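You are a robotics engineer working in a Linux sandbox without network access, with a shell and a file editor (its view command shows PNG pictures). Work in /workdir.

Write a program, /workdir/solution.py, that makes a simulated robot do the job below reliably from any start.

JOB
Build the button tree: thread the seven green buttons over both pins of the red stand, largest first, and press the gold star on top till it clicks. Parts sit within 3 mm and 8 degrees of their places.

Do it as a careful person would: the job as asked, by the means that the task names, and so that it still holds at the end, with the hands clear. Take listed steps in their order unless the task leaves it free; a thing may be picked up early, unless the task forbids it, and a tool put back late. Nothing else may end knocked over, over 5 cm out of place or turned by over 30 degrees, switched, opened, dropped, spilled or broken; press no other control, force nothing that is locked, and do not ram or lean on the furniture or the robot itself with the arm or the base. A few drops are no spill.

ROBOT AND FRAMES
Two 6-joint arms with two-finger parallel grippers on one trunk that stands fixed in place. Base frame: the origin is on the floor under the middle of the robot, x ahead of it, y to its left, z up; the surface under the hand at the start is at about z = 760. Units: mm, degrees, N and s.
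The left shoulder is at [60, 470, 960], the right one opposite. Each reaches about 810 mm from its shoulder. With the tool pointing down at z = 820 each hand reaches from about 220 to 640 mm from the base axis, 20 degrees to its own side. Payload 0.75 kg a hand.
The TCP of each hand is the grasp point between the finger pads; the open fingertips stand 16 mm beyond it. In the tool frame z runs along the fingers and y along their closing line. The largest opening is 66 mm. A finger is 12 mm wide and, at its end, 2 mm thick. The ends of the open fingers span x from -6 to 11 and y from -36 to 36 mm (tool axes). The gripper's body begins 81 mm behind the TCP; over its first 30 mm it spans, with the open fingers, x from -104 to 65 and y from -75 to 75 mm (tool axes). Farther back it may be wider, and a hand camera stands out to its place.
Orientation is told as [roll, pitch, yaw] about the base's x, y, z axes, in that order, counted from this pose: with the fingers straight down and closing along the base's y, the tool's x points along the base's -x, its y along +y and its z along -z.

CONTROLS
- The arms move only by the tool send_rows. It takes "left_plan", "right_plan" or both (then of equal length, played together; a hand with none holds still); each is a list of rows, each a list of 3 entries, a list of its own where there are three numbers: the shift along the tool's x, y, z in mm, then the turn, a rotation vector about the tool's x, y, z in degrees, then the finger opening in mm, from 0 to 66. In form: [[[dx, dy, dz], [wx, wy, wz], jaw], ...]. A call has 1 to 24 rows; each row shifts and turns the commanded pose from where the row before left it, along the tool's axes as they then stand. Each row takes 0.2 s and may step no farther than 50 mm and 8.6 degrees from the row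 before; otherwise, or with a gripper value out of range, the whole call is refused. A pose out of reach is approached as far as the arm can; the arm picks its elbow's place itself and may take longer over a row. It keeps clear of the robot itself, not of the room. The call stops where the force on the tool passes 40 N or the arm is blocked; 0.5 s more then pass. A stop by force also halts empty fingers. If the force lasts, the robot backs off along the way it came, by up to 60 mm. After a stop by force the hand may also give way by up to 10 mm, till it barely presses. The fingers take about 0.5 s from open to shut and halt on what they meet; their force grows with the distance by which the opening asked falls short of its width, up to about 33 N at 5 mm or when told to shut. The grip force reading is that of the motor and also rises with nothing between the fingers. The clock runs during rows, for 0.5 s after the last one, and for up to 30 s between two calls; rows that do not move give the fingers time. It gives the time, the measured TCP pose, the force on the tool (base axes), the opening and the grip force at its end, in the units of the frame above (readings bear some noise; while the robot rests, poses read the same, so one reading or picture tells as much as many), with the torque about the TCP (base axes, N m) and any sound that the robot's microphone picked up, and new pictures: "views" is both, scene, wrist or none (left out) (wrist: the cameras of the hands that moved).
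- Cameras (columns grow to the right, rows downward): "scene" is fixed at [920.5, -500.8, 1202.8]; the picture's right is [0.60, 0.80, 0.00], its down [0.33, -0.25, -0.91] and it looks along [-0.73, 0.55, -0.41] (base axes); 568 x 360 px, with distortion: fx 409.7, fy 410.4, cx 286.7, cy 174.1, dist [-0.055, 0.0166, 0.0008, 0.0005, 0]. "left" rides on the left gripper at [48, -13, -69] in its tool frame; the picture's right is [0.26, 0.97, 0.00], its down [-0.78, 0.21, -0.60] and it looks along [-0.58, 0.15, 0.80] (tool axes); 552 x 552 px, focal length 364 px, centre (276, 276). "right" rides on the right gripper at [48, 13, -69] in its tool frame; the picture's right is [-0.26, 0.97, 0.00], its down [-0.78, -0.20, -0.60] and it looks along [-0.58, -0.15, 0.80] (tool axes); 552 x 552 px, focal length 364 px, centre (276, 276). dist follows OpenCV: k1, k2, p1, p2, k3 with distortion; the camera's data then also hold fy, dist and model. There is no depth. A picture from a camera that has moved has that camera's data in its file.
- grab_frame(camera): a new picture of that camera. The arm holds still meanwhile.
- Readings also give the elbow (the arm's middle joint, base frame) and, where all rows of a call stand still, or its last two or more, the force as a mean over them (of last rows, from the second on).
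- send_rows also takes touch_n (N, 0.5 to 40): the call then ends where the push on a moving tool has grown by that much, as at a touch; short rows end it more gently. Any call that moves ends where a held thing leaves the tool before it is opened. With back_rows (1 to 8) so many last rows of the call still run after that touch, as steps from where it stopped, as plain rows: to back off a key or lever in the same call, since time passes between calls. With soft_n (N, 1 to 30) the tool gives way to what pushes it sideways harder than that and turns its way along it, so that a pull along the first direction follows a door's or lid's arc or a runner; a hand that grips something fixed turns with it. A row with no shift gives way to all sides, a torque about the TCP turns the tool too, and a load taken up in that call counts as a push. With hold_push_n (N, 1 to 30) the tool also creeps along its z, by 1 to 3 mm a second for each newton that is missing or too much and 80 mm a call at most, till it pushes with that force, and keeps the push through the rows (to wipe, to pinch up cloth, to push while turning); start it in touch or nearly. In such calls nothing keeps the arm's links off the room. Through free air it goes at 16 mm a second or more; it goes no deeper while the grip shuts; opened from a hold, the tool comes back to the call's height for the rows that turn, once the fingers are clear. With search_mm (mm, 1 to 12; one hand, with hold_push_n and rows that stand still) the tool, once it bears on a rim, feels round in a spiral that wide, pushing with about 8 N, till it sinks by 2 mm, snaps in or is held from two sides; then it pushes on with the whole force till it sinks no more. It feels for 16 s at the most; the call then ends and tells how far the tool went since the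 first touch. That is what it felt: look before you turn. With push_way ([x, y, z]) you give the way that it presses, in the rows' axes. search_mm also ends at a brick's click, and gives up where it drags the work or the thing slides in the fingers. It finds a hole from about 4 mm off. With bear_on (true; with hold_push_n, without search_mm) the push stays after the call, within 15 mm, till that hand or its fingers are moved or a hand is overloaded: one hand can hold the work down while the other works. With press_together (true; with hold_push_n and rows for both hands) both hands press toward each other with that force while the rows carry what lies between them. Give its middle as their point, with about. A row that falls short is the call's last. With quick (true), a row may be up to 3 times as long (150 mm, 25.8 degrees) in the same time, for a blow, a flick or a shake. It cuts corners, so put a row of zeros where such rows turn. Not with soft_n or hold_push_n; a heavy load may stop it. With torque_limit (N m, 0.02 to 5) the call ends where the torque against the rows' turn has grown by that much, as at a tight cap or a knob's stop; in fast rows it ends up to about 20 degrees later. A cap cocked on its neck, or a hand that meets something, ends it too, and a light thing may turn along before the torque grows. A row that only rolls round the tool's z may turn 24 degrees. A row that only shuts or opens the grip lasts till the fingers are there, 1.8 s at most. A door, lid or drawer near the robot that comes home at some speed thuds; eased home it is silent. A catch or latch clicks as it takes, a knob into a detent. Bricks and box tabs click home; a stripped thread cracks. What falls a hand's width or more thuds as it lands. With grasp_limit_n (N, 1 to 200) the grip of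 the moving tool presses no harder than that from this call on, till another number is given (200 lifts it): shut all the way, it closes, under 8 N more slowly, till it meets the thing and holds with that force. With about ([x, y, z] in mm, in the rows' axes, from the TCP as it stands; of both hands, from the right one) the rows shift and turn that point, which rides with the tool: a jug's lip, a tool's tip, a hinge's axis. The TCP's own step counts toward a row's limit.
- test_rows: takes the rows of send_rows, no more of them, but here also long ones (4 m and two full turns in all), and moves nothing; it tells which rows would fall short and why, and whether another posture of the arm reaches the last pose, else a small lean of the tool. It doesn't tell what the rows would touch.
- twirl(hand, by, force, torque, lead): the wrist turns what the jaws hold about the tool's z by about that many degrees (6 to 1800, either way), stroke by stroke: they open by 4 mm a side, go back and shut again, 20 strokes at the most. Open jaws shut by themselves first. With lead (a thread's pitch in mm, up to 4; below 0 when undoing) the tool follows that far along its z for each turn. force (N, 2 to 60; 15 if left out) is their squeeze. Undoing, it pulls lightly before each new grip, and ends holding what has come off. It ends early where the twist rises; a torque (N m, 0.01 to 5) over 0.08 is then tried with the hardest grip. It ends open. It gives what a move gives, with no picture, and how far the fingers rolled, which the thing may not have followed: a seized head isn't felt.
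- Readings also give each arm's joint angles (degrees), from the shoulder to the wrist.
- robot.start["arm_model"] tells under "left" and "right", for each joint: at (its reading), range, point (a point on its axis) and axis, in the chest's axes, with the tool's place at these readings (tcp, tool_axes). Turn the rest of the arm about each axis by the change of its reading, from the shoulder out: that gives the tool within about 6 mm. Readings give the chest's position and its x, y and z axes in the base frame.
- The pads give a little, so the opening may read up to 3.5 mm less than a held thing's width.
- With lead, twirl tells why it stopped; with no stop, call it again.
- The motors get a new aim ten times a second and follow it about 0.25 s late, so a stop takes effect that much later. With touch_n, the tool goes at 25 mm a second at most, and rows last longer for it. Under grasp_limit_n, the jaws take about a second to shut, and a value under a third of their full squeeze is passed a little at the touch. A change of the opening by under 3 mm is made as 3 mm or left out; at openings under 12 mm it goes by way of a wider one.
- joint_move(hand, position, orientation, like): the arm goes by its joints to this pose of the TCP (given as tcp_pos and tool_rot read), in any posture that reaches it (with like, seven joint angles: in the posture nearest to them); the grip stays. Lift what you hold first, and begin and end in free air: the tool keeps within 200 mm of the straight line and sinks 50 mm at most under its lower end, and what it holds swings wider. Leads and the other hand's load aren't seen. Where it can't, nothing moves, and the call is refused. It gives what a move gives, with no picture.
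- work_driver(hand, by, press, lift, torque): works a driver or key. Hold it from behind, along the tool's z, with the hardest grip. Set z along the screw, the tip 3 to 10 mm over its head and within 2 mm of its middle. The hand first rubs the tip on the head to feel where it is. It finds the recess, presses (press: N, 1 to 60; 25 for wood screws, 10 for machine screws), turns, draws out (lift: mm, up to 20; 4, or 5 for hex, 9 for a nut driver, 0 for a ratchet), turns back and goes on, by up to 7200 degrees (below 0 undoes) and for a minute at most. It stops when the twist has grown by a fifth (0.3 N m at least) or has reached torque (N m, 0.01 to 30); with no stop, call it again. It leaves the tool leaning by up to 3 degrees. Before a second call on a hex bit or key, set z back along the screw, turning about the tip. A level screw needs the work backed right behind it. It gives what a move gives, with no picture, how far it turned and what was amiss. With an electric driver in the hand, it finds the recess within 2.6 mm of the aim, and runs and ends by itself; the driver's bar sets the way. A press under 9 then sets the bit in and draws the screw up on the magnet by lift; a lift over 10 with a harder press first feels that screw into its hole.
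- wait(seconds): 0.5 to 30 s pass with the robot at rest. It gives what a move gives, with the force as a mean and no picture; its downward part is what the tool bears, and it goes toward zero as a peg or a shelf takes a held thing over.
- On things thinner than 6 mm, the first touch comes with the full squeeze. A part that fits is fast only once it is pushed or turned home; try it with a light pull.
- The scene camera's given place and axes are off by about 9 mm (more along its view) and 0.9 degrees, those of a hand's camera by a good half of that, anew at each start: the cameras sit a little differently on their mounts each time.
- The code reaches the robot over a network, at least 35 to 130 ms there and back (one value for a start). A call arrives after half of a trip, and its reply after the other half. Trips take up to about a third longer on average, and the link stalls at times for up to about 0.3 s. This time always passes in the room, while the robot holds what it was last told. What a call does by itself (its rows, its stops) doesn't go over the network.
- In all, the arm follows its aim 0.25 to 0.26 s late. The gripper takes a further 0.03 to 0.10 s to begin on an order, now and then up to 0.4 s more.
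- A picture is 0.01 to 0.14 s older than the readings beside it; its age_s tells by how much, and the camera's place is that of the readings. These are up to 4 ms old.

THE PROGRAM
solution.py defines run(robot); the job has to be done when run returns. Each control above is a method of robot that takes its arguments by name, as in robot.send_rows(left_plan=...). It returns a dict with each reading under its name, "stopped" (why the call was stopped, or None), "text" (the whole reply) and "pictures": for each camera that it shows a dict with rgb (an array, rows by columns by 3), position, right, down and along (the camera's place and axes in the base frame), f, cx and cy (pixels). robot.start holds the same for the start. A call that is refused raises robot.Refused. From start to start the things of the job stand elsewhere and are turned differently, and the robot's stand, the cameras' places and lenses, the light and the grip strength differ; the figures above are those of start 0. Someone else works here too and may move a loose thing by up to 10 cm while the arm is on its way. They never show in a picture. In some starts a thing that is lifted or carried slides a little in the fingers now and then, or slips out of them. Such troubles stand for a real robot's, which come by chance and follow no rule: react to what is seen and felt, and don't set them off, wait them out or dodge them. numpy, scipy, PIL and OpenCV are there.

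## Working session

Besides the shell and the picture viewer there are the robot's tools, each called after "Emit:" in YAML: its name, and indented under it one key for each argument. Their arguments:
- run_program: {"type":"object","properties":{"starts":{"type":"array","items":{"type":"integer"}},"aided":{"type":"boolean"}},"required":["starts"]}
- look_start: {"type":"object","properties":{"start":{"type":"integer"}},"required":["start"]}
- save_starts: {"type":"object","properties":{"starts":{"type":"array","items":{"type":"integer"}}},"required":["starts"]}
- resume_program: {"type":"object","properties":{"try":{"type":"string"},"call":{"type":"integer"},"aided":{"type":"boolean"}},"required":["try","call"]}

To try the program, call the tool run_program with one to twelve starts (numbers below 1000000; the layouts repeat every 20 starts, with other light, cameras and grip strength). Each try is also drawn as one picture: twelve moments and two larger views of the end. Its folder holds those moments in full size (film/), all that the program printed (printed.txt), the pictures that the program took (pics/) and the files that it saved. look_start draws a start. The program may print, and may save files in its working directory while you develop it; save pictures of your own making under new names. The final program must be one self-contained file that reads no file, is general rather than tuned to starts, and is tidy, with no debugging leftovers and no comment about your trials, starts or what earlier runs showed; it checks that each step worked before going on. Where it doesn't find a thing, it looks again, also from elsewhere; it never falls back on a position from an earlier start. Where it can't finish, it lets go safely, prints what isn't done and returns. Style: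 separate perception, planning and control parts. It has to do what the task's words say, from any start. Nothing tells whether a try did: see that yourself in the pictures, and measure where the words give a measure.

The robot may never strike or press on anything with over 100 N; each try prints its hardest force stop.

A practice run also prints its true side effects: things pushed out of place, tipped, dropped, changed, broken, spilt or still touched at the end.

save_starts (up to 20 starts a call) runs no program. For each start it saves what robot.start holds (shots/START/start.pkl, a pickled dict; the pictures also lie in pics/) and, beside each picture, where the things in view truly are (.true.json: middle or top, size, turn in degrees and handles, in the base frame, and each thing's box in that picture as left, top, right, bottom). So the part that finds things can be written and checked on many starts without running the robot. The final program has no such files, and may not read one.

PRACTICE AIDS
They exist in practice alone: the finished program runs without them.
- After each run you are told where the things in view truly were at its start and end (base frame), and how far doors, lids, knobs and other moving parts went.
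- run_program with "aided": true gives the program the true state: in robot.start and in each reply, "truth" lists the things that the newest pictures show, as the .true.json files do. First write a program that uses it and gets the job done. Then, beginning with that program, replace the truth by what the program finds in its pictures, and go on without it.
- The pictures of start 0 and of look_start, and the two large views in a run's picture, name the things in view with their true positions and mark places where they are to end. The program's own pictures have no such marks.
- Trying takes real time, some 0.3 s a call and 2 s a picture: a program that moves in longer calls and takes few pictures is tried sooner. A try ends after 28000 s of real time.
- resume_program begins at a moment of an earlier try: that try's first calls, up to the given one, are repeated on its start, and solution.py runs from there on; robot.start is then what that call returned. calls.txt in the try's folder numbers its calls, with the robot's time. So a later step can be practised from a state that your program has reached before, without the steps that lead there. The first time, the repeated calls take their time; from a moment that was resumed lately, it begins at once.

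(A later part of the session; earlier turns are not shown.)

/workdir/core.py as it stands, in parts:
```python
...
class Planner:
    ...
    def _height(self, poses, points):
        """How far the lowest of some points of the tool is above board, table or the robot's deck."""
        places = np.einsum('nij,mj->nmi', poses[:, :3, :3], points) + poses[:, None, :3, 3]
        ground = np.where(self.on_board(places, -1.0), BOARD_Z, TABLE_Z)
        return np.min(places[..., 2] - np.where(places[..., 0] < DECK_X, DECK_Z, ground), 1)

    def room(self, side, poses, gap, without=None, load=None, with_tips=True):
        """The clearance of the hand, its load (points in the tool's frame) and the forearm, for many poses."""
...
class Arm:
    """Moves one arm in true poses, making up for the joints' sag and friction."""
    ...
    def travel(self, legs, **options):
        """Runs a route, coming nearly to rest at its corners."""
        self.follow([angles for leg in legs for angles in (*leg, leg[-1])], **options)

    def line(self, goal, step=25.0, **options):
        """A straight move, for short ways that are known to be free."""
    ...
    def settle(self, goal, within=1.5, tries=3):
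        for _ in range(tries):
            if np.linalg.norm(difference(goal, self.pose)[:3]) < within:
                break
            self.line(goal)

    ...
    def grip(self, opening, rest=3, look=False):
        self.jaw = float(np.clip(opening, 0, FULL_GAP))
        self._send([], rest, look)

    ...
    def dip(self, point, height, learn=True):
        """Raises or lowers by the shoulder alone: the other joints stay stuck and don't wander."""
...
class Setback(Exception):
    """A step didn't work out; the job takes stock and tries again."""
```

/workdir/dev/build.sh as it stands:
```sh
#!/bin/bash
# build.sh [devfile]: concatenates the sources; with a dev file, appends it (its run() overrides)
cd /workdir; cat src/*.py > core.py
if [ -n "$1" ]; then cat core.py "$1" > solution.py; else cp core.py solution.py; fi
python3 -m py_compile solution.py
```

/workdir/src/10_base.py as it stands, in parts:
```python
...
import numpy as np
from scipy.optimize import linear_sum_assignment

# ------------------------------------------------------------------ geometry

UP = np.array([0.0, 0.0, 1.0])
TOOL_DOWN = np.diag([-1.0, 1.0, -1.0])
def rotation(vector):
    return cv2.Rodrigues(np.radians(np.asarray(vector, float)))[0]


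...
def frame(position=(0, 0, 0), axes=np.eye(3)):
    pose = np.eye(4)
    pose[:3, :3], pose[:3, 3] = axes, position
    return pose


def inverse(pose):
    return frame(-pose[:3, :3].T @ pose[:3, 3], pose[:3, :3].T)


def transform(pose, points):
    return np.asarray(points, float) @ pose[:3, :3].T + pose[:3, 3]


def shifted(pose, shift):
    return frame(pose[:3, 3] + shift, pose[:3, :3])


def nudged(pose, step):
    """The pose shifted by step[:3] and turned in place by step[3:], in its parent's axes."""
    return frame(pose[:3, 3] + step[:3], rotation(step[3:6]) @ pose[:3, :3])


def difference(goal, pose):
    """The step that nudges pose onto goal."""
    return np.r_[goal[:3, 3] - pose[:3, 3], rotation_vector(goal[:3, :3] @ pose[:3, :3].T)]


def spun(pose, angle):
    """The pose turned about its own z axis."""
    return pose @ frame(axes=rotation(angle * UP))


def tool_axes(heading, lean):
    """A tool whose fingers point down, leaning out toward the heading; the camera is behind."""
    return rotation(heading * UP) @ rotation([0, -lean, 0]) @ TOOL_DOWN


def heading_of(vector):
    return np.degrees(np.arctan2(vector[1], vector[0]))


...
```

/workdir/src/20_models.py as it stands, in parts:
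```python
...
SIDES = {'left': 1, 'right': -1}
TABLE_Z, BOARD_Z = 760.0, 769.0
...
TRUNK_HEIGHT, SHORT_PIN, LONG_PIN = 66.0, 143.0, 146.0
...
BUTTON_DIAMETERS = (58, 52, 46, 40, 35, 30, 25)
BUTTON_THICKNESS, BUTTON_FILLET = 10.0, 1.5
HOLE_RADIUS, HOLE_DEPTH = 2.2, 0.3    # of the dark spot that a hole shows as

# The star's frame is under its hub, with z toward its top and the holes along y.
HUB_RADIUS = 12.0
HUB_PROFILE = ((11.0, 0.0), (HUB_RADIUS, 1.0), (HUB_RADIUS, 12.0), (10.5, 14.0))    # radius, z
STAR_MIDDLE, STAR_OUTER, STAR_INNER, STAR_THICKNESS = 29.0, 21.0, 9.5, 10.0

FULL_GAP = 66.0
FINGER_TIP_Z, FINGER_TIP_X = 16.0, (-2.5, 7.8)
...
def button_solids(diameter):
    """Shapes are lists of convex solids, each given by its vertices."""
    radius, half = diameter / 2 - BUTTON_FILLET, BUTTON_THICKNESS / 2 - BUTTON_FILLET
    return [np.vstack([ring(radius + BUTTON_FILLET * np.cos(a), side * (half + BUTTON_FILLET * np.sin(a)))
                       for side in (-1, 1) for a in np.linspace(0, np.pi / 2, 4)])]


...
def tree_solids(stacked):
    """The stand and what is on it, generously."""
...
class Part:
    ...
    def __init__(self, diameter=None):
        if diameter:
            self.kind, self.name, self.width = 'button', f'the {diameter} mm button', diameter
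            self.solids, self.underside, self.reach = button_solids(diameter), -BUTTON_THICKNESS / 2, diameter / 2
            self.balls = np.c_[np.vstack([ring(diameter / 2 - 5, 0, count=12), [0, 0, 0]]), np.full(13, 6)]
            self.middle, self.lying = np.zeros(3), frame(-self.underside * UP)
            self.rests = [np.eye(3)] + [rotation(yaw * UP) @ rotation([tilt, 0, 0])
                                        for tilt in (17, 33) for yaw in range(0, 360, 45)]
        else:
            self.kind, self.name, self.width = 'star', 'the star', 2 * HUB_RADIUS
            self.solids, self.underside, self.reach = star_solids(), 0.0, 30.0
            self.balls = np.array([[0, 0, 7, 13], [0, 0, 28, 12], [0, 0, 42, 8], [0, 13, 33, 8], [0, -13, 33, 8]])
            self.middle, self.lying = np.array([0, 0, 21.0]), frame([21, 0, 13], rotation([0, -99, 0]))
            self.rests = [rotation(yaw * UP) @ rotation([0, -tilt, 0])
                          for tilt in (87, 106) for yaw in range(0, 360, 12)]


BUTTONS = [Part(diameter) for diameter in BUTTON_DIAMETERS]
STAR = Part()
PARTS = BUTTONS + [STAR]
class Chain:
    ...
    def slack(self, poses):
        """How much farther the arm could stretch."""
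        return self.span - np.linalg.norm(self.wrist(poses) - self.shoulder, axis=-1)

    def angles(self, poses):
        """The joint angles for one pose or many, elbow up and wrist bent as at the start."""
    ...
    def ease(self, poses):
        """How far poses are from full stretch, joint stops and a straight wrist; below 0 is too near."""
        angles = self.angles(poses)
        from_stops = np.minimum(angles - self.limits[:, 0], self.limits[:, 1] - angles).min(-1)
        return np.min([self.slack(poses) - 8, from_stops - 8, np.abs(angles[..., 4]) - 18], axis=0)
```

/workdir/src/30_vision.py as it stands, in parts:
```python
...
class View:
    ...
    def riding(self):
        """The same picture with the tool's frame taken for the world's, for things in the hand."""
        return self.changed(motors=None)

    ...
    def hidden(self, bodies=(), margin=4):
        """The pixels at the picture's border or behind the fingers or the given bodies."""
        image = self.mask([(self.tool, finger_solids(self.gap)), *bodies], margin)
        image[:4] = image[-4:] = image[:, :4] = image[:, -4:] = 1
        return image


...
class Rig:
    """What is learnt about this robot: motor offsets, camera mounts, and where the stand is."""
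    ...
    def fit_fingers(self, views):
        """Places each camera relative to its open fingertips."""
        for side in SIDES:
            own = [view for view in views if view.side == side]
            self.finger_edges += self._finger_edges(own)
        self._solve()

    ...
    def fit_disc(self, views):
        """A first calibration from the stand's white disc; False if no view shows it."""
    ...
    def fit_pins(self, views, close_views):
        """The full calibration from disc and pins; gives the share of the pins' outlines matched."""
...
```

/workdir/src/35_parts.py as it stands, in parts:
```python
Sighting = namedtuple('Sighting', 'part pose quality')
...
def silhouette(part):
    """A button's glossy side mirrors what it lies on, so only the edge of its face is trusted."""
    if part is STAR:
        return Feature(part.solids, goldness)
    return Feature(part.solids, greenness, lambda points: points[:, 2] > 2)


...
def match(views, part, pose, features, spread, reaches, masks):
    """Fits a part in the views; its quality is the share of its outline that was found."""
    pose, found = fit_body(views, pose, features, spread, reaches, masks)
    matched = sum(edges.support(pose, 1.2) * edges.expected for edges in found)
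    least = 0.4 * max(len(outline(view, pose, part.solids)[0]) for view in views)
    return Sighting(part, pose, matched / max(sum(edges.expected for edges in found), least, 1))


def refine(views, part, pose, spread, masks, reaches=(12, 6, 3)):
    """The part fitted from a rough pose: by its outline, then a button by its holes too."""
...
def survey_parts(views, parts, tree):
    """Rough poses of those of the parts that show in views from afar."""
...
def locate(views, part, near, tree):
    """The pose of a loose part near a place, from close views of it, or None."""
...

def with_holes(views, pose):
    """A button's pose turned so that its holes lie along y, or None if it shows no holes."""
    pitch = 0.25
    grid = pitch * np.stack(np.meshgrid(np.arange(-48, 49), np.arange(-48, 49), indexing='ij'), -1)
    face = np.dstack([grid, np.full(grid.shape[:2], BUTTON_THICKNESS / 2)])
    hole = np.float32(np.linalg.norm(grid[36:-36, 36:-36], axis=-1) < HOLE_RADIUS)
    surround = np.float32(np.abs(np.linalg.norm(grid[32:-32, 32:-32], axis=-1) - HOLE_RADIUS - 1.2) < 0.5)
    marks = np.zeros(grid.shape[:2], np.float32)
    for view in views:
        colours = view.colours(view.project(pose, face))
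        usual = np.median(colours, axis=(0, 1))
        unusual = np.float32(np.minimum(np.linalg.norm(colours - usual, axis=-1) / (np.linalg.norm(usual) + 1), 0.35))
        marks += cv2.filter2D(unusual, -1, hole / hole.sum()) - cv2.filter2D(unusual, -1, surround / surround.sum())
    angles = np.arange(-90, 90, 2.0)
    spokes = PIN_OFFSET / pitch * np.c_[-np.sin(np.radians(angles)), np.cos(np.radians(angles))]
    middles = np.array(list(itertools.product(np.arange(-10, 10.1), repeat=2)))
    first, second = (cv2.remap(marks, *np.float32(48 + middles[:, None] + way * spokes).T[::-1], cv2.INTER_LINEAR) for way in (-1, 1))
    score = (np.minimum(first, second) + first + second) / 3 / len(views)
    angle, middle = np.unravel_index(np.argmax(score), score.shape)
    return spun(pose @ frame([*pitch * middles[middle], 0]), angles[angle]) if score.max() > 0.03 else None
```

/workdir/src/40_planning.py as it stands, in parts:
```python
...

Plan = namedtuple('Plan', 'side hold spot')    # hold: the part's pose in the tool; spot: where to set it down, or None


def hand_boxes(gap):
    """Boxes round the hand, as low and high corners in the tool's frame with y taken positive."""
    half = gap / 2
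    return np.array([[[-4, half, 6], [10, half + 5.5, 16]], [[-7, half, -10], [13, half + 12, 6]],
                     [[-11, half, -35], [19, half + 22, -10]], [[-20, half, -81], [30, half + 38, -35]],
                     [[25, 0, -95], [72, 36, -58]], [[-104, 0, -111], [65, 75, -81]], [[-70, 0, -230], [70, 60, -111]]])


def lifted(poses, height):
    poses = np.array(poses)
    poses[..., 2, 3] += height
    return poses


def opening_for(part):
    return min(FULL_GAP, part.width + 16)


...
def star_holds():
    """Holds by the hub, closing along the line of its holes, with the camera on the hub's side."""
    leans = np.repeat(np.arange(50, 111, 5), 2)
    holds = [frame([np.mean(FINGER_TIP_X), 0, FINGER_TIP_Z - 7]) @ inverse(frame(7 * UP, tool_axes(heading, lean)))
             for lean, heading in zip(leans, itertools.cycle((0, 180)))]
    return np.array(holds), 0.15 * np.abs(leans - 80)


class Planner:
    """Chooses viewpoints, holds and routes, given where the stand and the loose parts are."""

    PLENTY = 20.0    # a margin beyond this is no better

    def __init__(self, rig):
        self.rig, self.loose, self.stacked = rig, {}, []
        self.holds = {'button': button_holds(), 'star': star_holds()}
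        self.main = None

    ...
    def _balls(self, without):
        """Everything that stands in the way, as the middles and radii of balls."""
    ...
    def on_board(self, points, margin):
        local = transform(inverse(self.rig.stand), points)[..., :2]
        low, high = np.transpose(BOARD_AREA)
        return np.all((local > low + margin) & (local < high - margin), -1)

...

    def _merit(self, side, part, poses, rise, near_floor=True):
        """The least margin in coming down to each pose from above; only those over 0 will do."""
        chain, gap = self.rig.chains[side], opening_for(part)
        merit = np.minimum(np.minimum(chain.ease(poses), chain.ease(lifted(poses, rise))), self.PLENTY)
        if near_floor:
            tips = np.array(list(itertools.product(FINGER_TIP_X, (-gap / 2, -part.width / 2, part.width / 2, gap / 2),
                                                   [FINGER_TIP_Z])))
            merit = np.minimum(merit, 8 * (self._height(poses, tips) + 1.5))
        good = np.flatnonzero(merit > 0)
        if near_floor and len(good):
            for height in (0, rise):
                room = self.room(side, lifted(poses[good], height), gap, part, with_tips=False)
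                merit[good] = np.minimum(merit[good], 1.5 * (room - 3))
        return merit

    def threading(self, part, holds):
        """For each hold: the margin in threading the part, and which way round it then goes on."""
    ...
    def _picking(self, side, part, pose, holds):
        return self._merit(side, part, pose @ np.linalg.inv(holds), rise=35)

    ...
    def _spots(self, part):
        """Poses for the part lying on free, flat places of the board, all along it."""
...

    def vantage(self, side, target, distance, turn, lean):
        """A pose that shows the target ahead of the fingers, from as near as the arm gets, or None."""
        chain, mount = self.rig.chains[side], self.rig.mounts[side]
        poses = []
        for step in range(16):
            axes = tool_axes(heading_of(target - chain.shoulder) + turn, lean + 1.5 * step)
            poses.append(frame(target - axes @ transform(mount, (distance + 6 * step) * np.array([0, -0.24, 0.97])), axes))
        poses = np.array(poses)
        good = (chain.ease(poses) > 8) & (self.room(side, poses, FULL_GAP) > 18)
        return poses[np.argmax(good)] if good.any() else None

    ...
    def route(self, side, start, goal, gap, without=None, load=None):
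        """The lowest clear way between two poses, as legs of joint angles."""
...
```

```bash
cd /workdir; python3 - <<'E'
p='/workdir/src/20_models.py'; s=open(p).read()
s=s.replace("BUTTON_THICKNESS, BUTTON_FILLET = 10.0, 1.5\nHOLE_RADIUS, HOLE_DEPTH = 2.2, 0.3","BUTTON_THICKNESS, BUTTON_FILLET = 10.0, 0.8\nHOLE_RADIUS, HOLE_DEPTH = 2.2, 0.7")
s=s.replace("diameter / 2 - BUTTON_FILLET,","diameter / 2 - 0.1 - BUTTON_FILLET,")
s=s.replace("HUB_RADIUS = 12.0\nHUB_PROFILE = ((11.0, 0.0), (HUB_RADIUS, 1.0), (HUB_RADIUS, 12.0), (10.5, 14.0))","HUB_DIAMETER = 24\nHUB_PROFILE = ((11.3, 0.0), (11.8, 0.5), (11.8, 10.7), (8.8, 13.7))").replace("2 * HUB_RADIUS","HUB_DIAMETER")
s=s.replace("29.0, 21.0, 9.5, 10.0","29.0, 20.3, 10.2, 11.1")
open(p,'w').write(s)
p='/workdir/src/40_planning.py'; s=open(p).read()
s=s.replace("inverse(frame(7 * UP,","inverse(frame(6 * UP,")
s=s.replace('''    def vantage(''','''    def resting_place(self, side, part, hold):
        """Where an arm can best lay down what it holds, or None."""
        spots = np.array(list(self._spots(part))).reshape(-1, 4, 4)
        merits = self._merit(side, part, spots @ inverse(hold), rise=35) if len(spots) else np.zeros(1)
        return spots[np.argmax(merits)] if merits.max() > 0 else None

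    def vantage(''')
open(p,'w').write(s)
p='/workdir/src/35_parts.py'; s=open(p).read()
s=s.replace('''def with_holes(''','''def in_hand(view, part, hold):
    """The pose in the tool's frame of the part between the fingers, or None."""
    view = view.riding()
    masks, best = [view.hidden()], Sighting(part, None, 0.6)
    slides = [(0, 0, 0)] + [(x, z, turn) for x, z in ((0, 0), (6, 0), (-6, 0), (0, 6)) for turn in (0, -20, 20)][1:]
    for x, z, turn in slides:
        start = nudged(hold, np.array([x, -hold[1, 3], z, 0, turn, 0]))
        seen = refine([view], part, start, [6, 0.5, 6, 1.5, 15, 1.5] if part is STAR else [6, 0.5, 6, 4, 15, 4], masks,
                      (20, 10, 5, 3))
        best = max(best, seen, key=lambda sighting: sighting.quality)
        if best.quality > 0.85:
            break
    return best.pose


def seated(view, part, seat):
    """How far a part is seen from its seat on the tree, as a shift and a turn, or None if it isn't there."""
    seen = match([view], part, seat, [silhouette(part)], [1, 1, 8, 2, 2, 2], (14, 7, 3), [view.hidden()])
    return difference(seen.pose, seat) if seen.quality > 0.55 else None


def with_holes(''')
open(p,'w').write(s)
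E
cat > src/60_job.py <<'E'
# ------------------------------------------------------------------- the job

class Job:
    """Takes the parts to the tree one by one, checking each step and starting over after a setback."""

    SURVEY = ((260, 350), (410, 350), (400, 120), (260, 110))    # x, and y toward the arm's own side
    ATTEMPTS = 10

    def __init__(self, robot):
        self.rig = Rig(robot.start)
        self.planner = Planner(self.rig)
        self.arms = {side: Arm(robot, self.rig, side) for side in SIDES}
        self.held = None    # the arm, the part and its pose in the tool

    @property
    def main(self):
        return self.arms[self.planner.main]

    @property
    def tree(self):
        return self.rig.stand, tree_solids(len(self.planner.stacked))

    def go(self, arm, goal, part=None, look=False):
        """Takes an arm to a pose by a clear route; gives the view from there if asked to."""
        if self.rig.stand is None:
            arm.line(goal, step=45, look=look)
        else:
            load = transform(self.held[2], np.vstack(part.solids)[::5]) if self.held and self.held[0] is arm else None
            arm.travel(self.planner.route(arm.side, arm.pose, goal, max(arm.gap, arm.jaw), part, load), look=look)
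        return arm.view() if look else None

    def park(self, arm):
        home = frame([290, 430 * SIDES[arm.side], 1010], TOOL_DOWN)
        if np.linalg.norm(difference(home, arm.pose)) > 40:
            self.go(arm, home)

    def use(self, side):
        """Gives an arm, with the other one out of its way."""
        for arm in self.arms.values():
            if arm.side != side:
                self.park(arm)
        return self.arms[side]

    def survey(self, shift=(0, 0), turn=0):
        views = []
        for side, way in SIDES.items():
            arm = self.use(side)
            arm.jaw = FULL_GAP
            for x, y in self.SURVEY:
                goal = frame([x + shift[0], way * (y + shift[1]), 1020], tool_axes(-way * (14 + turn), 0))
                if arm.chain.ease(goal) > 0:
                    views.append(self.go(arm, goal, look=True))
        return views

    def look_at(self, arm, target, viewpoints):
        goals = (self.planner.vantage(arm.side, target, *viewpoint) for viewpoint in viewpoints)
        return [self.go(arm, goal, look=True) for goal in goals if goal is not None]

    def calibrate(self):
        """Finds the stand and the parts, and learns both arms' errors from views of the stand."""
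        rig, views = self.rig, self.survey()
        rig.fit_fingers(views)
        if not rig.fit_disc(views):
            views += self.survey((30, -60), 20)
            if not rig.fit_disc(views):
                raise Setback('the stand was not found')
        self.planner.loose = survey_parts(views, PARTS, self.tree)
        self.planner.main = 'left' if rig.stand[1, 3] > 0 else 'right'
        close = []
        for side in sorted(SIDES, key=lambda side: side == self.planner.main):
            close += self.look_at(self.use(side), transform(rig.stand, 96 * UP),
                                  ((260, 0, 15), (230, -35, 25), (230, 35, 25)))
        rig.fit_disc(views + close)
        close += self.look_at(self.main, transform(rig.stand, 96 * UP), ((170, 25, 25), (170, -25, 25), (160, 0, 30)))
        for lean, back, up in ((65, 45, 15), (85, 35, 0)):
            goal = frame(rig.stand[:3, 3] + [-back, 0, LONG_PIN + up], tool_axes(0, lean))
            close.append(self.go(self.main, goal, look=True))
        rig.fit_disc(views + close)
        if rig.fit_pins(views + close, close) < 0.6:
            raise Setback('the pins were not found')
        self.planner.loose = survey_parts(views, PARTS, self.tree)

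    def search(self, part):
        """Looks over the whole work surface, from new places each time, till the part shows."""
        for shift, turn in (((0, 0), 0), ((30, -70), 25), ((-30, 90), -20)):
            loose = [other for other in PARTS if other not in self.planner.stacked]
            found = survey_parts(self.survey(shift, turn), loose, self.tree)
            self.planner.loose.update(found)
            if part in found:
                return
        raise Setback(f'{part.name} was not found')

    def inspect(self, part):
        """Measures a loose part from close by, with the arm that is to take it; gives the plan for it."""
        if part not in self.planner.loose:
            self.search(part)
        looked = []
        while True:
            plan, middle = self.planner.plan(part), transform(self.planner.loose[part], part.middle)
            side = plan.side if plan else 'left' if middle[1] > 0 else 'right'
            if side in looked:
                if plan is None:
                    raise Setback(f'{part.name} lies where neither hand can take it')
                return plan
            arm = self.use(side)
            arm.jaw = FULL_GAP
            views = []
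            for viewpoints in (((150, -25, 5), (140, 20, 12)), ((210, 50, 5), (210, -50, 5))):
                views = self.look_at(arm, middle, viewpoints)
                pose = locate(views, part, middle, self.tree)
                if pose is not None:
                    break
            else:
                del self.planner.loose[part]
                raise Setback(f'{part.name} is no longer where it was seen')
            self.planner.loose[part] = pose
            looked.append(side)

    def pick(self, part, plan):
        arm, pose = self.use(plan.side), self.planner.loose[part]
        arm.jaw = opening_for(part)
        view = self.go(arm, lifted(pose @ inverse(plan.hold), 35), part, look=True)
        seen = refine([view], part, pose, [1.5, 1.5, 1.5, 0.5, 0.5, 0.5], [view.hidden([self.tree])], (8, 4, 3))
        if seen.quality < 0.55 or np.linalg.norm(difference(seen.pose, pose)[:3]) > 4:
            raise Setback(f'{part.name} has moved')
        goal = shifted(pose, difference(seen.pose, pose)[:3]) @ inverse(plan.hold)
        arm.settle(lifted(goal, 15), within=2.0)
        arm.settle(goal, within=1.5)
        arm.grip(0)
        if not -5 < arm.gap - part.width < 2:
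            raise Setback(f'the fingers missed {part.name}')
        self.held = arm, part, inverse(arm.pose) @ seen.pose
        del self.planner.loose[part]
        arm.line(lifted(arm.pose, 35), step=12, look=True)
        self.check_hold()

    def check_hold(self):
        """Measures the held part again in the newest picture."""
        arm, part, hold = self.held
        if arm.gap < part.width - 6:
            self.held = None
            raise Setback(f'{part.name} slipped out of the fingers')
        hold = in_hand(arm.view(), part, hold)
        if hold is None:
            raise Setback(f'{part.name} sits askew in the fingers')
        self.held = arm, part, hold
        return hold

    def set_down(self, spot):
        arm, part, hold = self.held
        self.go(arm, lifted(spot @ inverse(hold), 35), part, look=True)
        goal = spot @ inverse(self.check_hold())
        arm.settle(lifted(goal, 12), within=3.0)
        arm.line(goal, step=6)
        arm.settle(goal, within=2.0, tries=1)
        self.release()
        self.planner.loose[part] = spot
        arm.line(lifted(goal, 35))

    def release(self):
        arm, part, _ = self.held
        arm.grip(opening_for(part))
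        self.held = None

    def thread(self):
        """Brings the held part over the pins, feels it onto them, and lowers it to its seat."""
        arm, part, hold = self.held
        seat = self.planner.seat(part)
        tips = self.rig.stand[2, 3] + LONG_PIN

        def over(height, hold):
            merit, turn, _ = self.planner.threading(part, hold[None])
            return lifted(spun(seat, turn[0]), tips + height - seat[2, 3] - part.underside) @ inverse(hold)

        self.go(arm, over(25, hold), part, look=True)
        for attempt in range(14):
            hold = self.check_hold()
            offset = 0.45 * np.sqrt(attempt) * rotation(137.5 * attempt * UP)[:, 0]
            underside = transform(hold, part.underside * UP)
            goal = shifted(over(6, hold), offset)
            arm.line(lifted(goal, 7))
            arm.settle(goal, within=1.0, tries=4)
            arm.dip(underside, tips - 12, learn=False)
            if transform(arm.pose, underside)[2] < tips - 6:
                break
            arm.line(lifted(goal, 14), look=True)
        else:
            raise Setback(f'{part.name} did not go onto the pins')
        goal = over(seat[2, 3] + part.underside - tips, hold)
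        arm.line(lifted(goal, 1), step=8)
        self.release()
        self.planner.stacked.append(part)
        arm.line(arm.pose @ frame(-60 * UP), look=True)
        print(part.name, attempt, seated(arm.view(), part, seat))

    def place(self, part):
        for _ in range(self.ATTEMPTS):
            try:
                plan = self.inspect(part)
                self.pick(part, plan)
                if plan.spot is None:
                    return self.thread()
                self.set_down(plan.spot)
            except Setback as setback:
                print(setback)
                self.recover()
        raise Setback(f'{part.name} could not be threaded')

    def recover(self):
        if self.held:
            arm, part, hold = self.held
            spot = self.planner.resting_place(arm.side, part, hold)
            self.go(arm, lifted(spot @ inverse(hold), 35), part)
            arm.line(lifted(spot @ inverse(hold), 3), step=8)
            self.release()
            self.planner.loose[part] = spot
        for arm in self.arms.values():
            if arm.jaw == 0:
                arm.grip(FULL_GAP)


def run(robot):
    job = Job(robot)
    job.calibrate()
    for part in BUTTONS:
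        job.place(part)
E
dev/build.sh; cat > dev/t10.py <<'E'
from u import *
import json
# offline planning on the true layouts
def layout(n):
    start=pickle.load(open(f'shots/{n}/start.pkl','rb')); T={}
    for f in glob.glob(f'shots/{n}/pics/*.true.json'):
        j=json.load(open(f)); j=j if isinstance(j,list) else j.get('things',j.get('truth'))
        for t in j:
            if t['name'] in ('jumbo button','star topper','tree stand'): T[t['name'][:4],int(t['size'][0])]=t
    rig=Rig(start); S=np.array(T['tree',68]['centre']); rig.stand=frame([S[0],S[1],769]); pl=Planner(rig); pl.main='left' if S[1]>0 else 'right'
    for p in PARTS:
        t=T['star',40] if p is STAR else T['jumb',p.width]; c=np.array(t['centre'])
        if p is STAR:
            R=rotation((t['yaw']+YAW)*UP)@rotation([0,-t['tilt'],0]); pl.loose[p]=frame(c-R@[0,0,25],R)
        else:
            d=c-S; e=[(d[0]-65,[1,0]),(-145-d[0],[-1,0]),(d[1]-310,[0,1]),(-310-d[1],[0,-1])]; o=max(e,key=lambda q:q[0])[1]
            pl.loose[p]=frame(c,rotation(np.cross(UP,[*o,0])*t['tilt'])@rotation((t['yaw']-90)*UP))
    return rig,pl
YAW=-90
def lean(P): return np.degrees(np.arctan2(-P[2,0],-P[2,2]))
if __name__=='__main__':
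  for n in range(int(sys.argv[1]),int(sys.argv[2])):
    rig,pl=layout(n); line='%2d %s '%(n,pl.main[0]); t0=time.time()
    for p in PARTS:
        line+='| %d:'%p.width
        for k in range(3):
            plan=pl.plan(p)
            if plan is None: line+=' NONE'; break
            m=pl._picking(plan.side,p,pl.loose[p],plan.hold[None])[0]
            line+=' %s%d(%d)'%(plan.side[0],round(lean(inverse(plan.hold))),m)
            if plan.spot is None: line+='(%d)'%pl.threading(p,plan.hold[None])[0][0]; break
            pl.loose[p]=plan.spot
        del pl.loose[p]; pl.stacked.append(p)
    print(line,'%.0fs'%(time.time()-t0))
E
python3 -c "
import pickle,numpy as np
L=pickle.load(open('dev/located.pkl','rb')); p=L['runs/008_start9',24]; print(np.degrees(np.arctan2(p[1,2],p[0,2])),'truth yaw 74')"; python3 dev/t10.py 0 20
```

```text
-20.976030301237902 truth yaw 74
 0 r | 58: r25(11)(16)| 52: r25(16)(19)| 46: r15(20)(20)| 40: r20(20)(20)| 35: l20(20) r20(19)(20)| 30: NONE| 25: r20(20)(20)| 24: r80(20)(20) 3s
 1 r | 58: r20(20)(20)| 52: r30(19)(19)| 46: r25(12)(18)| 40: r15(20)(20)| 35: l25(20) r25(20)(20)| 30: l40(13) r30(16)(20)| 25: l40(11) r25(16)(20)| 24: r80(20)(20) 9s
 2 r | 58: r25(17)(20)| 52: l20(20) r20(20)(20)| 46: r30(12)(15)| 40: r20(20)(20)| 35: r5(19)(20)| 30: r25(20)(20)| 25: l20(20) r20(20)(20)| 24: r80(20)(20) 9s
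 3 l | 58: l25(20)(20)| 52: l20(20)(20)| 46: l20(20)(20)| 40: l30(13)(19)| 35: l20(20)(20)| 30: r45(3) l25(16)(20)| 25: l20(20)(20)| 24: r90(4) l70(13)(20) 4s
 4 r | 58: r20(20)(20)| 52: l45(6) r35(10)(12)| 46: l15(20) r25(16)(19)| 40: r20(20)(20)| 35: r20(20)(20)| 30: r40(6)(20)| 25: r35(9)(9)| 24: r80(20)(20) 5s
 5 l | 58: r20(18) l30(12)(13)| 52: l20(20)(20)| 46: l20(18)(20)| 40: r20(20) l30(13)(13)| 35: l20(19)(20)| 30: l25(20)(20)| 25: l30(13)(17)| 24: r90(15) l80(12)(20) 11s
 6 l | 58: r25(18) l25(19)(20)| 52: l20(20)(20)| 46: l5(20)(20)| 40: l40(3)(20)| 35: l25(20)(20)| 30: l30(14)(17)| 25: l40(12)(13)| 24: NONE 7s
 7 r | 58: r25(20)(20)| 52: r40(5)(17)| 46: l25(20) r20(18)(20)| 40: r20(20)(20)| 35: r25(17)(20)| 30: r20(20)(20)| 25: l20(20) r20(19)(20)| 24: r80(20)(20) 9s
 8 r | 58: r35(0)(20)| 52: r15(19)(20)| 46: r20(20)(20)| 40: r20(20)(20)| 35: l30(20) r20(20)(20)| 30: r30(15)(20)| 25: r30(7)(20)| 24: r90(4)(19) 7s
 9 r | 58: r25(20)(20)| 52: r30(11)(12)| 46: r20(19)(19)| 40: r20(19)(20)| 35: r40(12)(20)| 30: r20(20)(20)| 25: l20(20) r20(20)(20)| 24: NONE 7s
10 l | 58: r20(18) l20(16)(20)| 52: l20(19)(20)| 46: l20(19)(20)| 40: r30(19) l25(17)(20)| 35: l30(13)(20)| 30: r15(20) l25(14)(20)| 25: l30(18)(17)| 24: r90(20) l80(12)(20) 13s
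11 r | 58: r25(20)(20)| 52: l30(17) r25(19)(20)| 46: r20(19)(20)| 40: r20(20)(20)| 35: r25(19)(20)| 30: r20(20)(20)| 25: r40(14)(20)| 24: r95(17)(16) 5s
12 l | 58: r35(19) l35(12)(12)| 52: l30(20)(19)| 46: l25(19)(19)| 40: l25(11)(15)| 35: l40(6)(17)| 30: l40(8)(13)| 25: l30(20)(20)| 24: r110(20) l65(9)(20) 4s
13 r | 58: r20(20)(20)| 52: l20(19) r25(16)(18)| 46: r25(16)(20)| 40: r20(20)(20)| 35: l20(19) r20(19)(20)| 30: r20(20)(20)| 25: l20(20) r20(19)(20)| 24: r90(3)(20) 12s
14 l | 58: r20(20) l20(19)(20)| 52: l25(20)(20)| 46: l20(20)(20)| 40: l25(19)(20)| 35: l30(13)(20)| 30: l30(12)(20)| 25: l35(20)(20)| 24: r80(8) l75(12)(20) 5s
15 r | 58: r40(20)(19)| 52: r35(11)(17)| 46: r30(17)(20)| 40: l35(10) r30(13)(20)| 35: l25(18) r25(18)(19)| 30: r25(20)(20)| 25: l25(15) r25(18)(19)| 24: r90(16)(13) 7s
16 r | 58: r25(20)(20)| 52: l20(20) r20(20)(20)| 46: l20(20) r20(20)(20)| 40: r20(20)(20)| 35: r25(20)(20)| 30: r20(20)(20)| 25: r30(12)(17)| 24: r80(20)(20) 7s
17 r | 58: r20(20)(20)| 52: NONE| 46: r30(10)(11)| 40: r20(15)(20)| 35: l35(10) r35(8)(20)| 30: r20(19)(20)| 25: r30(17)(20)| 24: r100(18)(13) 6s
18 r | 58: r25(19)(20)| 52: l20(20) r20(20)(20)| 46: r20(20)(20)| 40: r20(19)(19)| 35: l30(1) l20(20) r20(20)(20)| 30: l30(10) r35(4)(12)| 25: r20(20)(20)| 24: r95(7)(10) 13s
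19 r | 58: r15(20)(20)| 52: l35(16) r20(20)(20)| 46: l25(20) r20(19)(19)| 40: r20(20)(20)| 35: r25(18)(20)| 30: r20(20)(20)| 25: r20(20)(20)| 24: r105(3)(5) 11s
```

```bash
cd /workdir; cat > dev/t11.py <<'E'
from t10 import *
for n,w in ((0,30),(17,52),(6,24),(9,24),(3,30),(18,35)):
    rig,pl=layout(n)
    for p in PARTS:
        if p.width==w: break
        del pl.loose[p]; pl.stacked.append(p)
    holds,c=pl.holds[p.kind]; print('==',n,w,pl.loose[p][:3,3],pl.loose[p][:3,2])
    for side in SIDES:
        P=pl.loose[p]@np.linalg.inv(holds); m=pl._picking(side,p,pl.loose[p],holds); ch=rig.chains[side]; gap=opening_for(p)
        tips=np.array(list(itertools.product(FINGER_TIP_X,(-gap/2,gap/2),[16])))
        e=np.minimum(ch.ease(P),ch.ease(lifted(P,35))); h=pl._height(P,tips); r=np.minimum(*[pl.room(side,lifted(P,k),gap,p,with_tips=False) for k in (0,35)])
        for i in np.argsort(-np.min([e,8*(h+1.5),1.5*(r-3)],0))[:3]: print(side,'lean %d head %d ease %.1f tips %.1f room %.1f'%(lean(inverse(holds[i])),heading_of(P[i,:3,1])-90,e[i],h[i],r[i]),ch.angles(P[i]).round(0))
E
python3 dev/t11.py
```

```text
== 0 30 [533. -34. 773.] [0.6 0.  0.8]
left lean 59 head -30 ease -0.4 tips 1.8 room 6.9 [43. 62. 46. 19. 40.  7.]
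left lean 59 head -37 ease -0.5 tips 0.4 room 8.7 [41. 63. 48. 31. 39. -9.]
left lean 59 head -23 ease -1.8 tips 3.3 room 13.4 [45. 64. 42.  7. 44. 22.]
right lean 40 head 32 ease -11.4 tips 1.5 room -6.0 [36. 73. 20. 22. 76.  2.]
right lean 45 head 63 ease -14.1 tips -2.9 room -6.1 [ 30.  76.  23.  44.  76. -34.]
right lean 59 head -5 ease -10.8 tips 2.7 room -6.6 [ 49.  73.  21. -22.  76.  57.]
== 17 52 [453. 262. 774.] [0.   0.34 0.94]
left lean 20 head 85 ease 29.6 tips 9.8 room 46.6 [ 28.  32.  99.  -1.  48. 114.]
left lean -20 head -94 ease 29.6 tips 9.8 room 46.7 [ 28.  32.  98.  -1.  48. -66.]
left lean 14 head -267 ease 29.6 tips 2.6 room 51.3 [ 25.  32.  99.   7.  48. 113.]
right lean 59 head 63 ease -92.4 tips 5.2 room 3.4 [63. 81. 11. -9. 46. -0.]
right lean 59 head 56 ease -94.3 tips 3.9 room -0.2 [ 65.  81.  11. -20.  47.  12.]
right lean 59 head 71 ease -94.4 tips 6.5 room 6.6 [ 61.  81.  11.   2.  47. -13.]
== 6 24 [323.93 104.65 771.82] [-0.56 -0.83  0.09]
left lean 85 head -124 ease 26.9 tips -3.7 room 24.6 [ 55.  35.  94.  -0.  51. -69.]
left lean 80 head -124 ease 25.7 tips -4.1 room 28.8 [ 57.  36.  92.  -6.  54. -63.]
left lean 90 head -124 ease 27.7 tips -4.1 room 20.3 [ 53.  34.  96.   6.  48. -75.]
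right lean 80 head -124 ease -14.9 tips -4.1 room 28.8 [  66.   77.   11.   -1.   87. -170.]
right lean 75 head -124 ease -2.6 tips -4.4 room 34.6 [  66.   63.   39.   -2.   68. -169.]
right lean 70 head -124 ease -1.5 tips -4.8 room 16.7 [  66.   58.   50.   -3.   57. -168.]
== 9 24 [514.28 -84.39 784.37] [-0.89  0.26 -0.37]
left lean 70 head -196 ease -12.6 tips 13.5 room -6.0 [  59.   75.   24.  -35.   53. -123.]
left lean 65 head -196 ease -8.8 tips 13.6 room -7.5 [  59.   71.   35.  -44.   46. -113.]
left lean 75 head -196 ease -18.0 tips 13.4 room -6.0 [  58.   80.   11.  -27.   62. -131.]
right lean 105 head -196 ease 3.1 tips 14.5 room -5.1 [  43.   59.   46.   -6.   72. -119.]
right lean 110 head -196 ease -0.2 tips 14.9 room -5.1 [  42.   62.   39.   -2.   78. -122.]
right lean 80 head -196 ease 9.7 tips 13.5 room -6.0 [ 51.  52.  65. -37.  55. -94.]
== 3 30 [536. -28. 771.] [0.47 0.   0.88]
left lean 59 head -8 ease -6.1 tips 0.6 room -9.0 [ 52.  68.  34. -23.  53.  54.]
left lean 55 head -8 ease -15.0 tips 0.6 room -9.0 [ 51.  77.  14. -16.  66.  46.]
left lean 45 head -22 ease -15.8 tips 3.2 room -9.0 [45. 78. 11.  3. 69. 24.]
right lean 55 head 24 ease 9.4 tips 2.7 room 13.9 [42. 53. 65.  3. 30. 18.]
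right lean 55 head 31 ease 9.8 tips 1.5 room 9.0 [40. 52. 67. 19. 28. -2.]
right lean 55 head 38 ease 9.3 tips 0.4 room 8.0 [ 38.  53.  68.  34.  29. -22.]
== 18 35 [495.  24. 770.] [0.29 0.   0.96]
left lean 40 head -83 ease 1.6 tips -1.2 room 4.4 [ 34.  60.  54.  46.  59. -66.]
left lean 35 head -75 ease 2.6 tips -1.0 room 3.9 [ 36.  59.  53.  37.  58. -53.]
left lean 29 head -59 ease 3.7 tips -0.2 room 3.7 [ 39.  58.  52.  25.  56. -30.]
right lean 45 head 88 ease -8.4 tips -1.3 room -1.2 [ 36.  70.  36.  50.  64. -65.]
right lean 40 head 81 ease -6.1 tips -1.2 room -5.0 [ 38.  68.  38.  42.  61. -54.]
right lean 35 head 73 ease -6.4 tips -0.9 room -5.3 [ 40.  68.  34.  33.  63. -41.]
```

```bash
cd /workdir; python3 - <<'E'
p='/workdir/src/20_models.py'; s=open(p).read()
s=s.replace("self.slack(poses) - 8, from_stops - 8,","self.slack(poses) - 8, 2 * (from_stops - 4.5),")
open(p,'w').write(s)
p='/workdir/src/40_planning.py'; s=open(p).read()
s=s.replace('''Plan = namedtuple('Plan', 'side hold spot')    # hold: the part's pose in the tool; spot: where to set it down, or None
''','''# A hold is the part's pose in the tool's frame; only final holds serve for threading.
Holds = namedtuple('Holds', 'poses widths costs final')
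Plan = namedtuple('Plan', 'side hold width spot')    # spot: where to lay the part down, or None for the pins
''')
a=s.index("def opening_for("); b=s.index("class Planner:")
s=s[:a]+'''def opening_for(width):
    return np.minimum(FULL_GAP, width + 14)


def button_holds(width):
    """Holds by the rim, with the fingertips' lowest corner just above the underside."""
    holds = []
    for lean, heading in itertools.product(np.arange(-20, 71, 5), np.arange(0, 360, 7.5)):
        anchor = np.mean(FINGER_TIP_X) + 4.2 * np.clip(lean / 25, -1, 1)
        height = 1 - BUTTON_THICKNESS / 2 + max((x - anchor) * np.sin(np.radians(lean)) for x in FINGER_TIP_X)
        pose = frame([anchor, 0, FINGER_TIP_Z]) @ inverse(frame(height * UP, tool_axes(heading, lean)))
        holds.append((pose, width, 0.15 * abs(lean - 22), lean <= 40))
    return Holds(*map(np.array, zip(*holds)))


def star_holds():
    """Holds by the hub with the camera on its side are final; those by the points only move the star about."""
    def hold(place, axes, depth):
        return frame([np.mean(FINGER_TIP_X), 0, FINGER_TIP_Z - depth]) @ inverse(frame(place, axes))

    holds = []
    for face, lean, roll, depth in itertools.product((0, 180), range(50, 121, 10), range(-30, 31, 10), (7, 4)):
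        cost = 0.15 * abs(lean - 85) + 0.1 * abs(roll) + (7 - depth)
        holds += [(hold(6 * UP, tool_axes(face + roll, lean), depth), HUB_DIAMETER, cost, lean <= 100),
                  (hold(6 * UP, tool_axes(face + roll, -lean), depth), HUB_DIAMETER, cost + 2, False)]
    point = STAR_OUTER * rotation([-72, 0, 0]) @ UP + STAR_MIDDLE * UP
    top = STAR_MIDDLE + STAR_OUTER
    for face, turn, lean in itertools.product((0, 180), range(0, 360, 90), range(-30, 41, 10)):
        axes = rotation(face * UP) @ rotation([0, 90, 0]) @ tool_axes(turn, lean)
        height, width = (top / 2, top) if turn % 180 else (point[2], 2 * point[1])
        holds.append((hold(height * UP, axes, 3), width, 8 + 0.1 * abs(lean), False))
    return Holds(*map(np.array, zip(*holds)))


def laid_down(part, spots, holds):
    """The tool's poses for laying a part on spots; a steeply held button is tipped, to keep the hand up."""
    if part is STAR:
        return spots @ np.linalg.inv(holds)
    tips = np.maximum(0, np.degrees(np.arccos(-holds[..., 2, 2])) - 42)
    poses = spots @ np.linalg.inv(holds)
    across, places = poses[..., :3, 1], np.broadcast_to(spots[..., :3, 3], poses.shape[:-2] + (3,))
    turns = Rotation.from_rotvec((across * tips[..., None]).reshape(-1, 3), degrees=True).as_matrix()
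    poses[..., :3, 3] -= places
    poses[..., :3, :] = turns.reshape(poses.shape[:-2] + (3, 3)) @ poses[..., :3, :]
    poses[..., :3, 3] += places
    return lifted(poses, part.reach * np.sin(np.radians(tips)))


'''+s[b:]
s=s.replace("self.holds = {'button': button_holds(), 'star': star_holds()}","self.holds = {part: star_holds() if part is STAR else button_holds(part.width) for part in PARTS}")
a=s.index("    def _merit("); b=s.index("    def vantage(")
s=s[:a]+'''    def _merit(self, side, part, poses, widths):
        """The least margin in coming down on each pose from above; only those over 0 will do."""
        shape, chain = poses.shape[:-2], self.rig.chains[side]
        poses, widths = poses.reshape(-1, 4, 4), np.broadcast_to(widths, shape).ravel()
        merits = np.minimum(np.minimum(chain.ease(poses), chain.ease(lifted(poses, HOVER))), self.PLENTY)
        for width in np.unique(widths):
            gap = opening_for(width)
            tips = np.array(list(itertools.product(FINGER_TIP_X, np.array([-gap, -width, width, gap]) / 2, [FINGER_TIP_Z])))
            for margin in (lambda some: 8 * (self._height(some, tips) + 1.5),
                           lambda some: 1.5 * (self.room(side, some, gap, part, with_tips=False) - 3),
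                           lambda some: 1.5 * (self.room(side, lifted(some, HOVER), gap, part, with_tips=False) - 3)):
                good = (merits > 0) & (widths == width)
                if good.any():
                    merits[good] = np.minimum(merits[good], margin(poses[good]))
        return merits.reshape(shape)

    def threading(self, part, holds):
        """For each hold: the margin in threading the part, the cost of the posture, and the part's turn."""
        chain, seat = self.rig.chains[self.main], self.seat(part)
        rise = self.rig.stand[2, 3] + LONG_PIN + 20 - seat[2, 3] - part.underside
        poses = np.array([spun(seat, turn) for turn in (0, 180)])[:, None] @ np.linalg.inv(holds)
        askew = heading_of(np.moveaxis(poses[..., :3, 1], -1, 0)) - 90 - heading_of(seat[:3, 3] - chain.shoulder)
        askew = np.abs((askew + 180) % 360 - 180)
        merits = np.min([chain.ease(poses), chain.ease(lifted(poses, rise)), 75 - askew], axis=0).clip(max=self.PLENTY)
        best = np.argmax(merits - 0.06 * askew, axis=0), np.arange(len(holds))
        return merits[best], 0.06 * askew[best], 180 * best[0]

    def plan(self, part):
        """The best way to take a loose part: straight to the pins, or to a spot from which that can be done."""
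        def worth(merits, costs):
            return np.where(merits > 0, merits + 10 - costs, -np.inf)

        holds = self.holds[part]
        onward, awkward, _ = self.threading(part, holds.poses)
        onward = np.where(holds.final, onward, 0.0)
        final, costs = np.flatnonzero(onward > 0), holds.costs + awkward
        picks = {side: self._merit(side, part, self.loose[part] @ np.linalg.inv(holds.poses), holds.widths)
                 for side in SIDES}
        direct = worth(np.minimum(picks[self.main], onward), costs) + 12
        k = np.argmax(direct)
        best, plan = direct[k], Plan(self.main, holds.poses[k], holds.widths[k], None)
        for spots in self._spots(part):
            if best > 18:
                break
            poses = spots[:, None] @ np.linalg.inv(holds.poses[final])
            later = np.minimum(self._merit(self.main, part, poses, holds.widths[final]), onward[final])
            later = worth(later, costs[final]).max(1, initial=-np.inf)
            spots, later = spots[later > best], later[later > best]
            for side in SIDES if len(spots) else ():
                usable = np.argsort(-worth(picks[side], holds.costs))[:min(80, np.sum(picks[side] > 0))]
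                now = self._merit(side, part, laid_down(part, spots[:, None], holds.poses[usable]), holds.widths[usable])
                now = worth(np.minimum(now, picks[side][usable]), holds.costs[usable])
                both = np.minimum(now, later[:, None]) + 0.05 * (np.maximum(now, later[:, None]) - 30)
                if both.max(initial=-np.inf) > best:
                    spot, k = np.unravel_index(np.argmax(both), both.shape)
                    best, plan = both[spot, k], Plan(side, holds.poses[usable[k]], holds.widths[usable[k]], spots[spot])
        return plan if best > -np.inf else None

    def _spots(self, part):
        """Yields free, flat places on the board, the best first, each as the part's poses in all its turns."""
        grid = np.array(list(itertools.product(np.arange(-140, 60, 5), np.arange(-300, 301, 10), [0])))
        places, balls = transform(self.rig.stand, grid), self._balls(part)
        free = np.min(np.linalg.norm(places[:, None, :2] - balls[:, :2], axis=-1) - balls[:, 3], 1) - part.reach
        aside = np.abs(places[:, 1] - 60 * SIDES[self.main])
        rating = np.where(self.on_board(places, part.reach + 6) & (free > 10),
                          np.minimum(free, 45) - 0.15 * aside - 0.1 * places[:, 0], -np.inf)
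        while rating.max() > -np.inf:
            place = places[np.argmax(rating)]
            yield np.array([spun(frame([*place[:2], BOARD_Z]), yaw) @ part.lying
                            for yaw in range(0, 360 if part is STAR else 180, 15)])
            rating[np.linalg.norm(places - place, axis=1) < 40] = -np.inf

    def resting_place(self, side, part, hold, width):
        """Where an arm can best lay down what it holds, or None."""
        spots = np.array(list(self._spots(part))).reshape(-1, 4, 4)
        merits = self._merit(side, part, laid_down(part, spots, hold), width)
        return spots[np.argmax(merits)] if merits.max(initial=0) > 0 else None

'''+s[b:]
s=s.replace('''def hand_boxes(gap):''','''HOVER = 35.0    # the height from which the hand comes straight down


def hand_boxes(gap):''').replace("or None for the pins\n\n\nHOVER","or None for the pins\n\nHOVER")
open(p,'w').write(s)
p='/workdir/src/10_base.py'; s=open(p).read()
s=s.replace("from scipy.optimize import linear_sum_assignment\n","from scipy.optimize import linear_sum_assignment\nfrom scipy.spatial.transform import Rotation\n")
open(p,'w').write(s)
p='/workdir/dev/t10.py'; s=open(p).read()
s=s.replace("m=pl._picking(plan.side,p,pl.loose[p],plan.hold[None])[0]","m=pl._merit(plan.side,p,(pl.loose[p]@inverse(plan.hold))[None],plan.width)[0]").replace("round(lean(inverse(plan.hold))),m)","round(np.degrees(np.arccos(-plan.hold[2,2]))),m)+('' if plan.width==p.width else 'w%d'%plan.width)")
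open(p,'w').write(s)
E
dev/build.sh; python3 dev/t10.py 0 20
```

```text
 0 r | 58: r20(20)(20)| 52: r20(20)(20)| 46: r15(20)(20)| 40: r20(20)(20)| 35: l20(20) r20(20)(20)| 30: l65(10) r20(20)(20)| 25: r20(20)(20)| 24: r80(20)(20) 25s
 1 r | 58: r20(20)(20)| 52: r20(20)(20)| 46: r25(20)(20)| 40: r20(20)(20)| 35: l20(20) r20(20)(20)| 30: l30(19) r15(20)(20)| 25: l35(14) r20(20)(20)| 24: r80(20)(20) 3s
 2 r | 58: r25(12)(19)| 52: l20(20) r20(20)(20)| 46: r20(20)(20)| 40: r20(20)(20)| 35: r20(19)(20)| 30: r25(20)(20)| 25: l20(20) r20(20)(20)| 24: r80(20)(20) 3s
 3 l | 58: l25(20)(20)| 52: l20(20)(20)| 46: l20(20)(20)| 40: l30(19)(20)| 35: l20(20)(20)| 30: r50(20) l20(19)(20)| 25: l20(20)(20)| 24: r90(20) l80(20)(20) 2s
 4 r | 58: r20(20)(20)| 52: l45(18) r20(20)(20)| 46: l20(20) r20(20)(20)| 40: r20(20)(20)| 35: r20(20)(20)| 30: r40(13)(19)| 25: r35(9)(9)| 24: r80(20)(20) 2s
 5 l | 58: r20(20) l20(20)(20)| 52: l20(20)(20)| 46: l20(20)(20)| 40: l35(5)(5)| 35: l25(20)(20)| 30: l25(20)(19)| 25: l25(20)(20)| 24: r120(15) l80(20)(20) 3s
 6 l | 58: r20(20) l20(20)(20)| 52: l20(20)(20)| 46: l10(20)(20)| 40: l40(14)(19)| 35: l25(20)(20)| 30: l20(20)(20)| 25: l35(20)(20)| 24: l90(16)(20) 2s
 7 r | 58: r25(20)(20)| 52: r35(13)(19)| 46: l20(20) r20(20)(20)| 40: r20(20)(20)| 35: r25(19)(20)| 30: r20(20)(20)| 25: l20(20) r20(20)(20)| 24: r80(20)(20) 2s
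 8 r | 58: r40(3)(14)| 52: r20(19)(20)| 46: r20(20)(20)| 40: r20(20)(20)| 35: l20(20) r20(20)(20)| 30: r30(19)(20)| 25: r30(17)(17)| 24: r100(20)(20) 1s
 9 r | 58: r25(20)(20)| 52: r25(20)(20)| 46: r20(20)(19)| 40: r20(20)(20)| 35: r25(20)(20)| 30: r20(20)(20)| 25: r40(12)(10)| 24: r90(4)(18) 1s
10 l | 58: l35(0)(3)| 52: l20(20)(20)| 46: l20(19)(20)| 40: r20(20) l20(20)(20)| 35: l25(20)(20)| 30: r20(20) l20(20)(20)| 25: l30(18)(17)| 24: r120(20) l80(20)(20) 2s
11 r | 58: r25(20)(20)| 52: r30(10)(13)| 46: r20(20)(20)| 40: r10(20)(20)| 35: r25(19)(20)| 30: r20(20)(20)| 25: r35(18)(20)| 24: r100(18)(20) 1s
12 l | 58: r35(20) l20(17)(17)| 52: l25(20)(20)| 46: l25(19)(20)| 40: l40(18)(20)| 35: l35(16)(20)| 30: l40(8)(17)| 25: l25(19)(20)| 24: r80(20) l80(20)(20) 1s
13 r | 58: r20(20)(20)| 52: l20(20) r20(20)(20)| 46: r25(17)(17)| 40: r20(20)(20)| 35: l20(20) r20(20)(20)| 30: r10(20)(20)| 25: l20(20) r20(20)(20)| 24: r100(20)(20) 3s
14 l | 58: r20(20) l20(19)(20)| 52: l25(20)(20)| 46: l20(20)(20)| 40: l25(20)(20)| 35: l25(20)(20)| 30: l25(20)(20)| 25: l35(19)(20)| 24: r80(20) l80(20)(20) 2s
15 r | 58: r25(20)(20)| 52: r25(20)(20)| 46: r25(20)(20)| 40: l30(17) r25(20)(20)| 35: l25(20) r25(20)(20)| 30: r25(20)(20)| 25: l20(20) r25(20)(20)| 24: r80(20)(20) 1s
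16 r | 58: r25(20)(20)| 52: l20(20) r20(20)(20)| 46: l20(20) r20(20)(20)| 40: r20(20)(20)| 35: r25(20)(20)| 30: r20(20)(20)| 25: r25(20)(20)| 24: r80(20)(20) 2s
17 r | 58: r20(20)(20)| 52: l20(20) r35(16)(19)| 46: r25(20)(19)| 40: r20(17)(19)| 35: l35(19) r25(19)(20)| 30: r20(20)(20)| 25: r35(18)(19)| 24: r100(20)(20) 5s
18 r | 58: r20(20)(20)| 52: l20(20) r20(20)(20)| 46: r20(20)(20)| 40: r20(20)(20)| 35: l35(4) r20(20)(20)| 30: l25(20) r20(20)(20)| 25: r20(20)(20)| 24: r90(11)(20) 10s
19 r | 58: r15(20)(20)| 52: r40(1)(5)| 46: r40(5)(12)| 40: r20(20)(20)| 35: r20(20)(20)| 30: r20(20)(20)| 25: r20(20)(20)| 24: r100(1)(20) 1s
```

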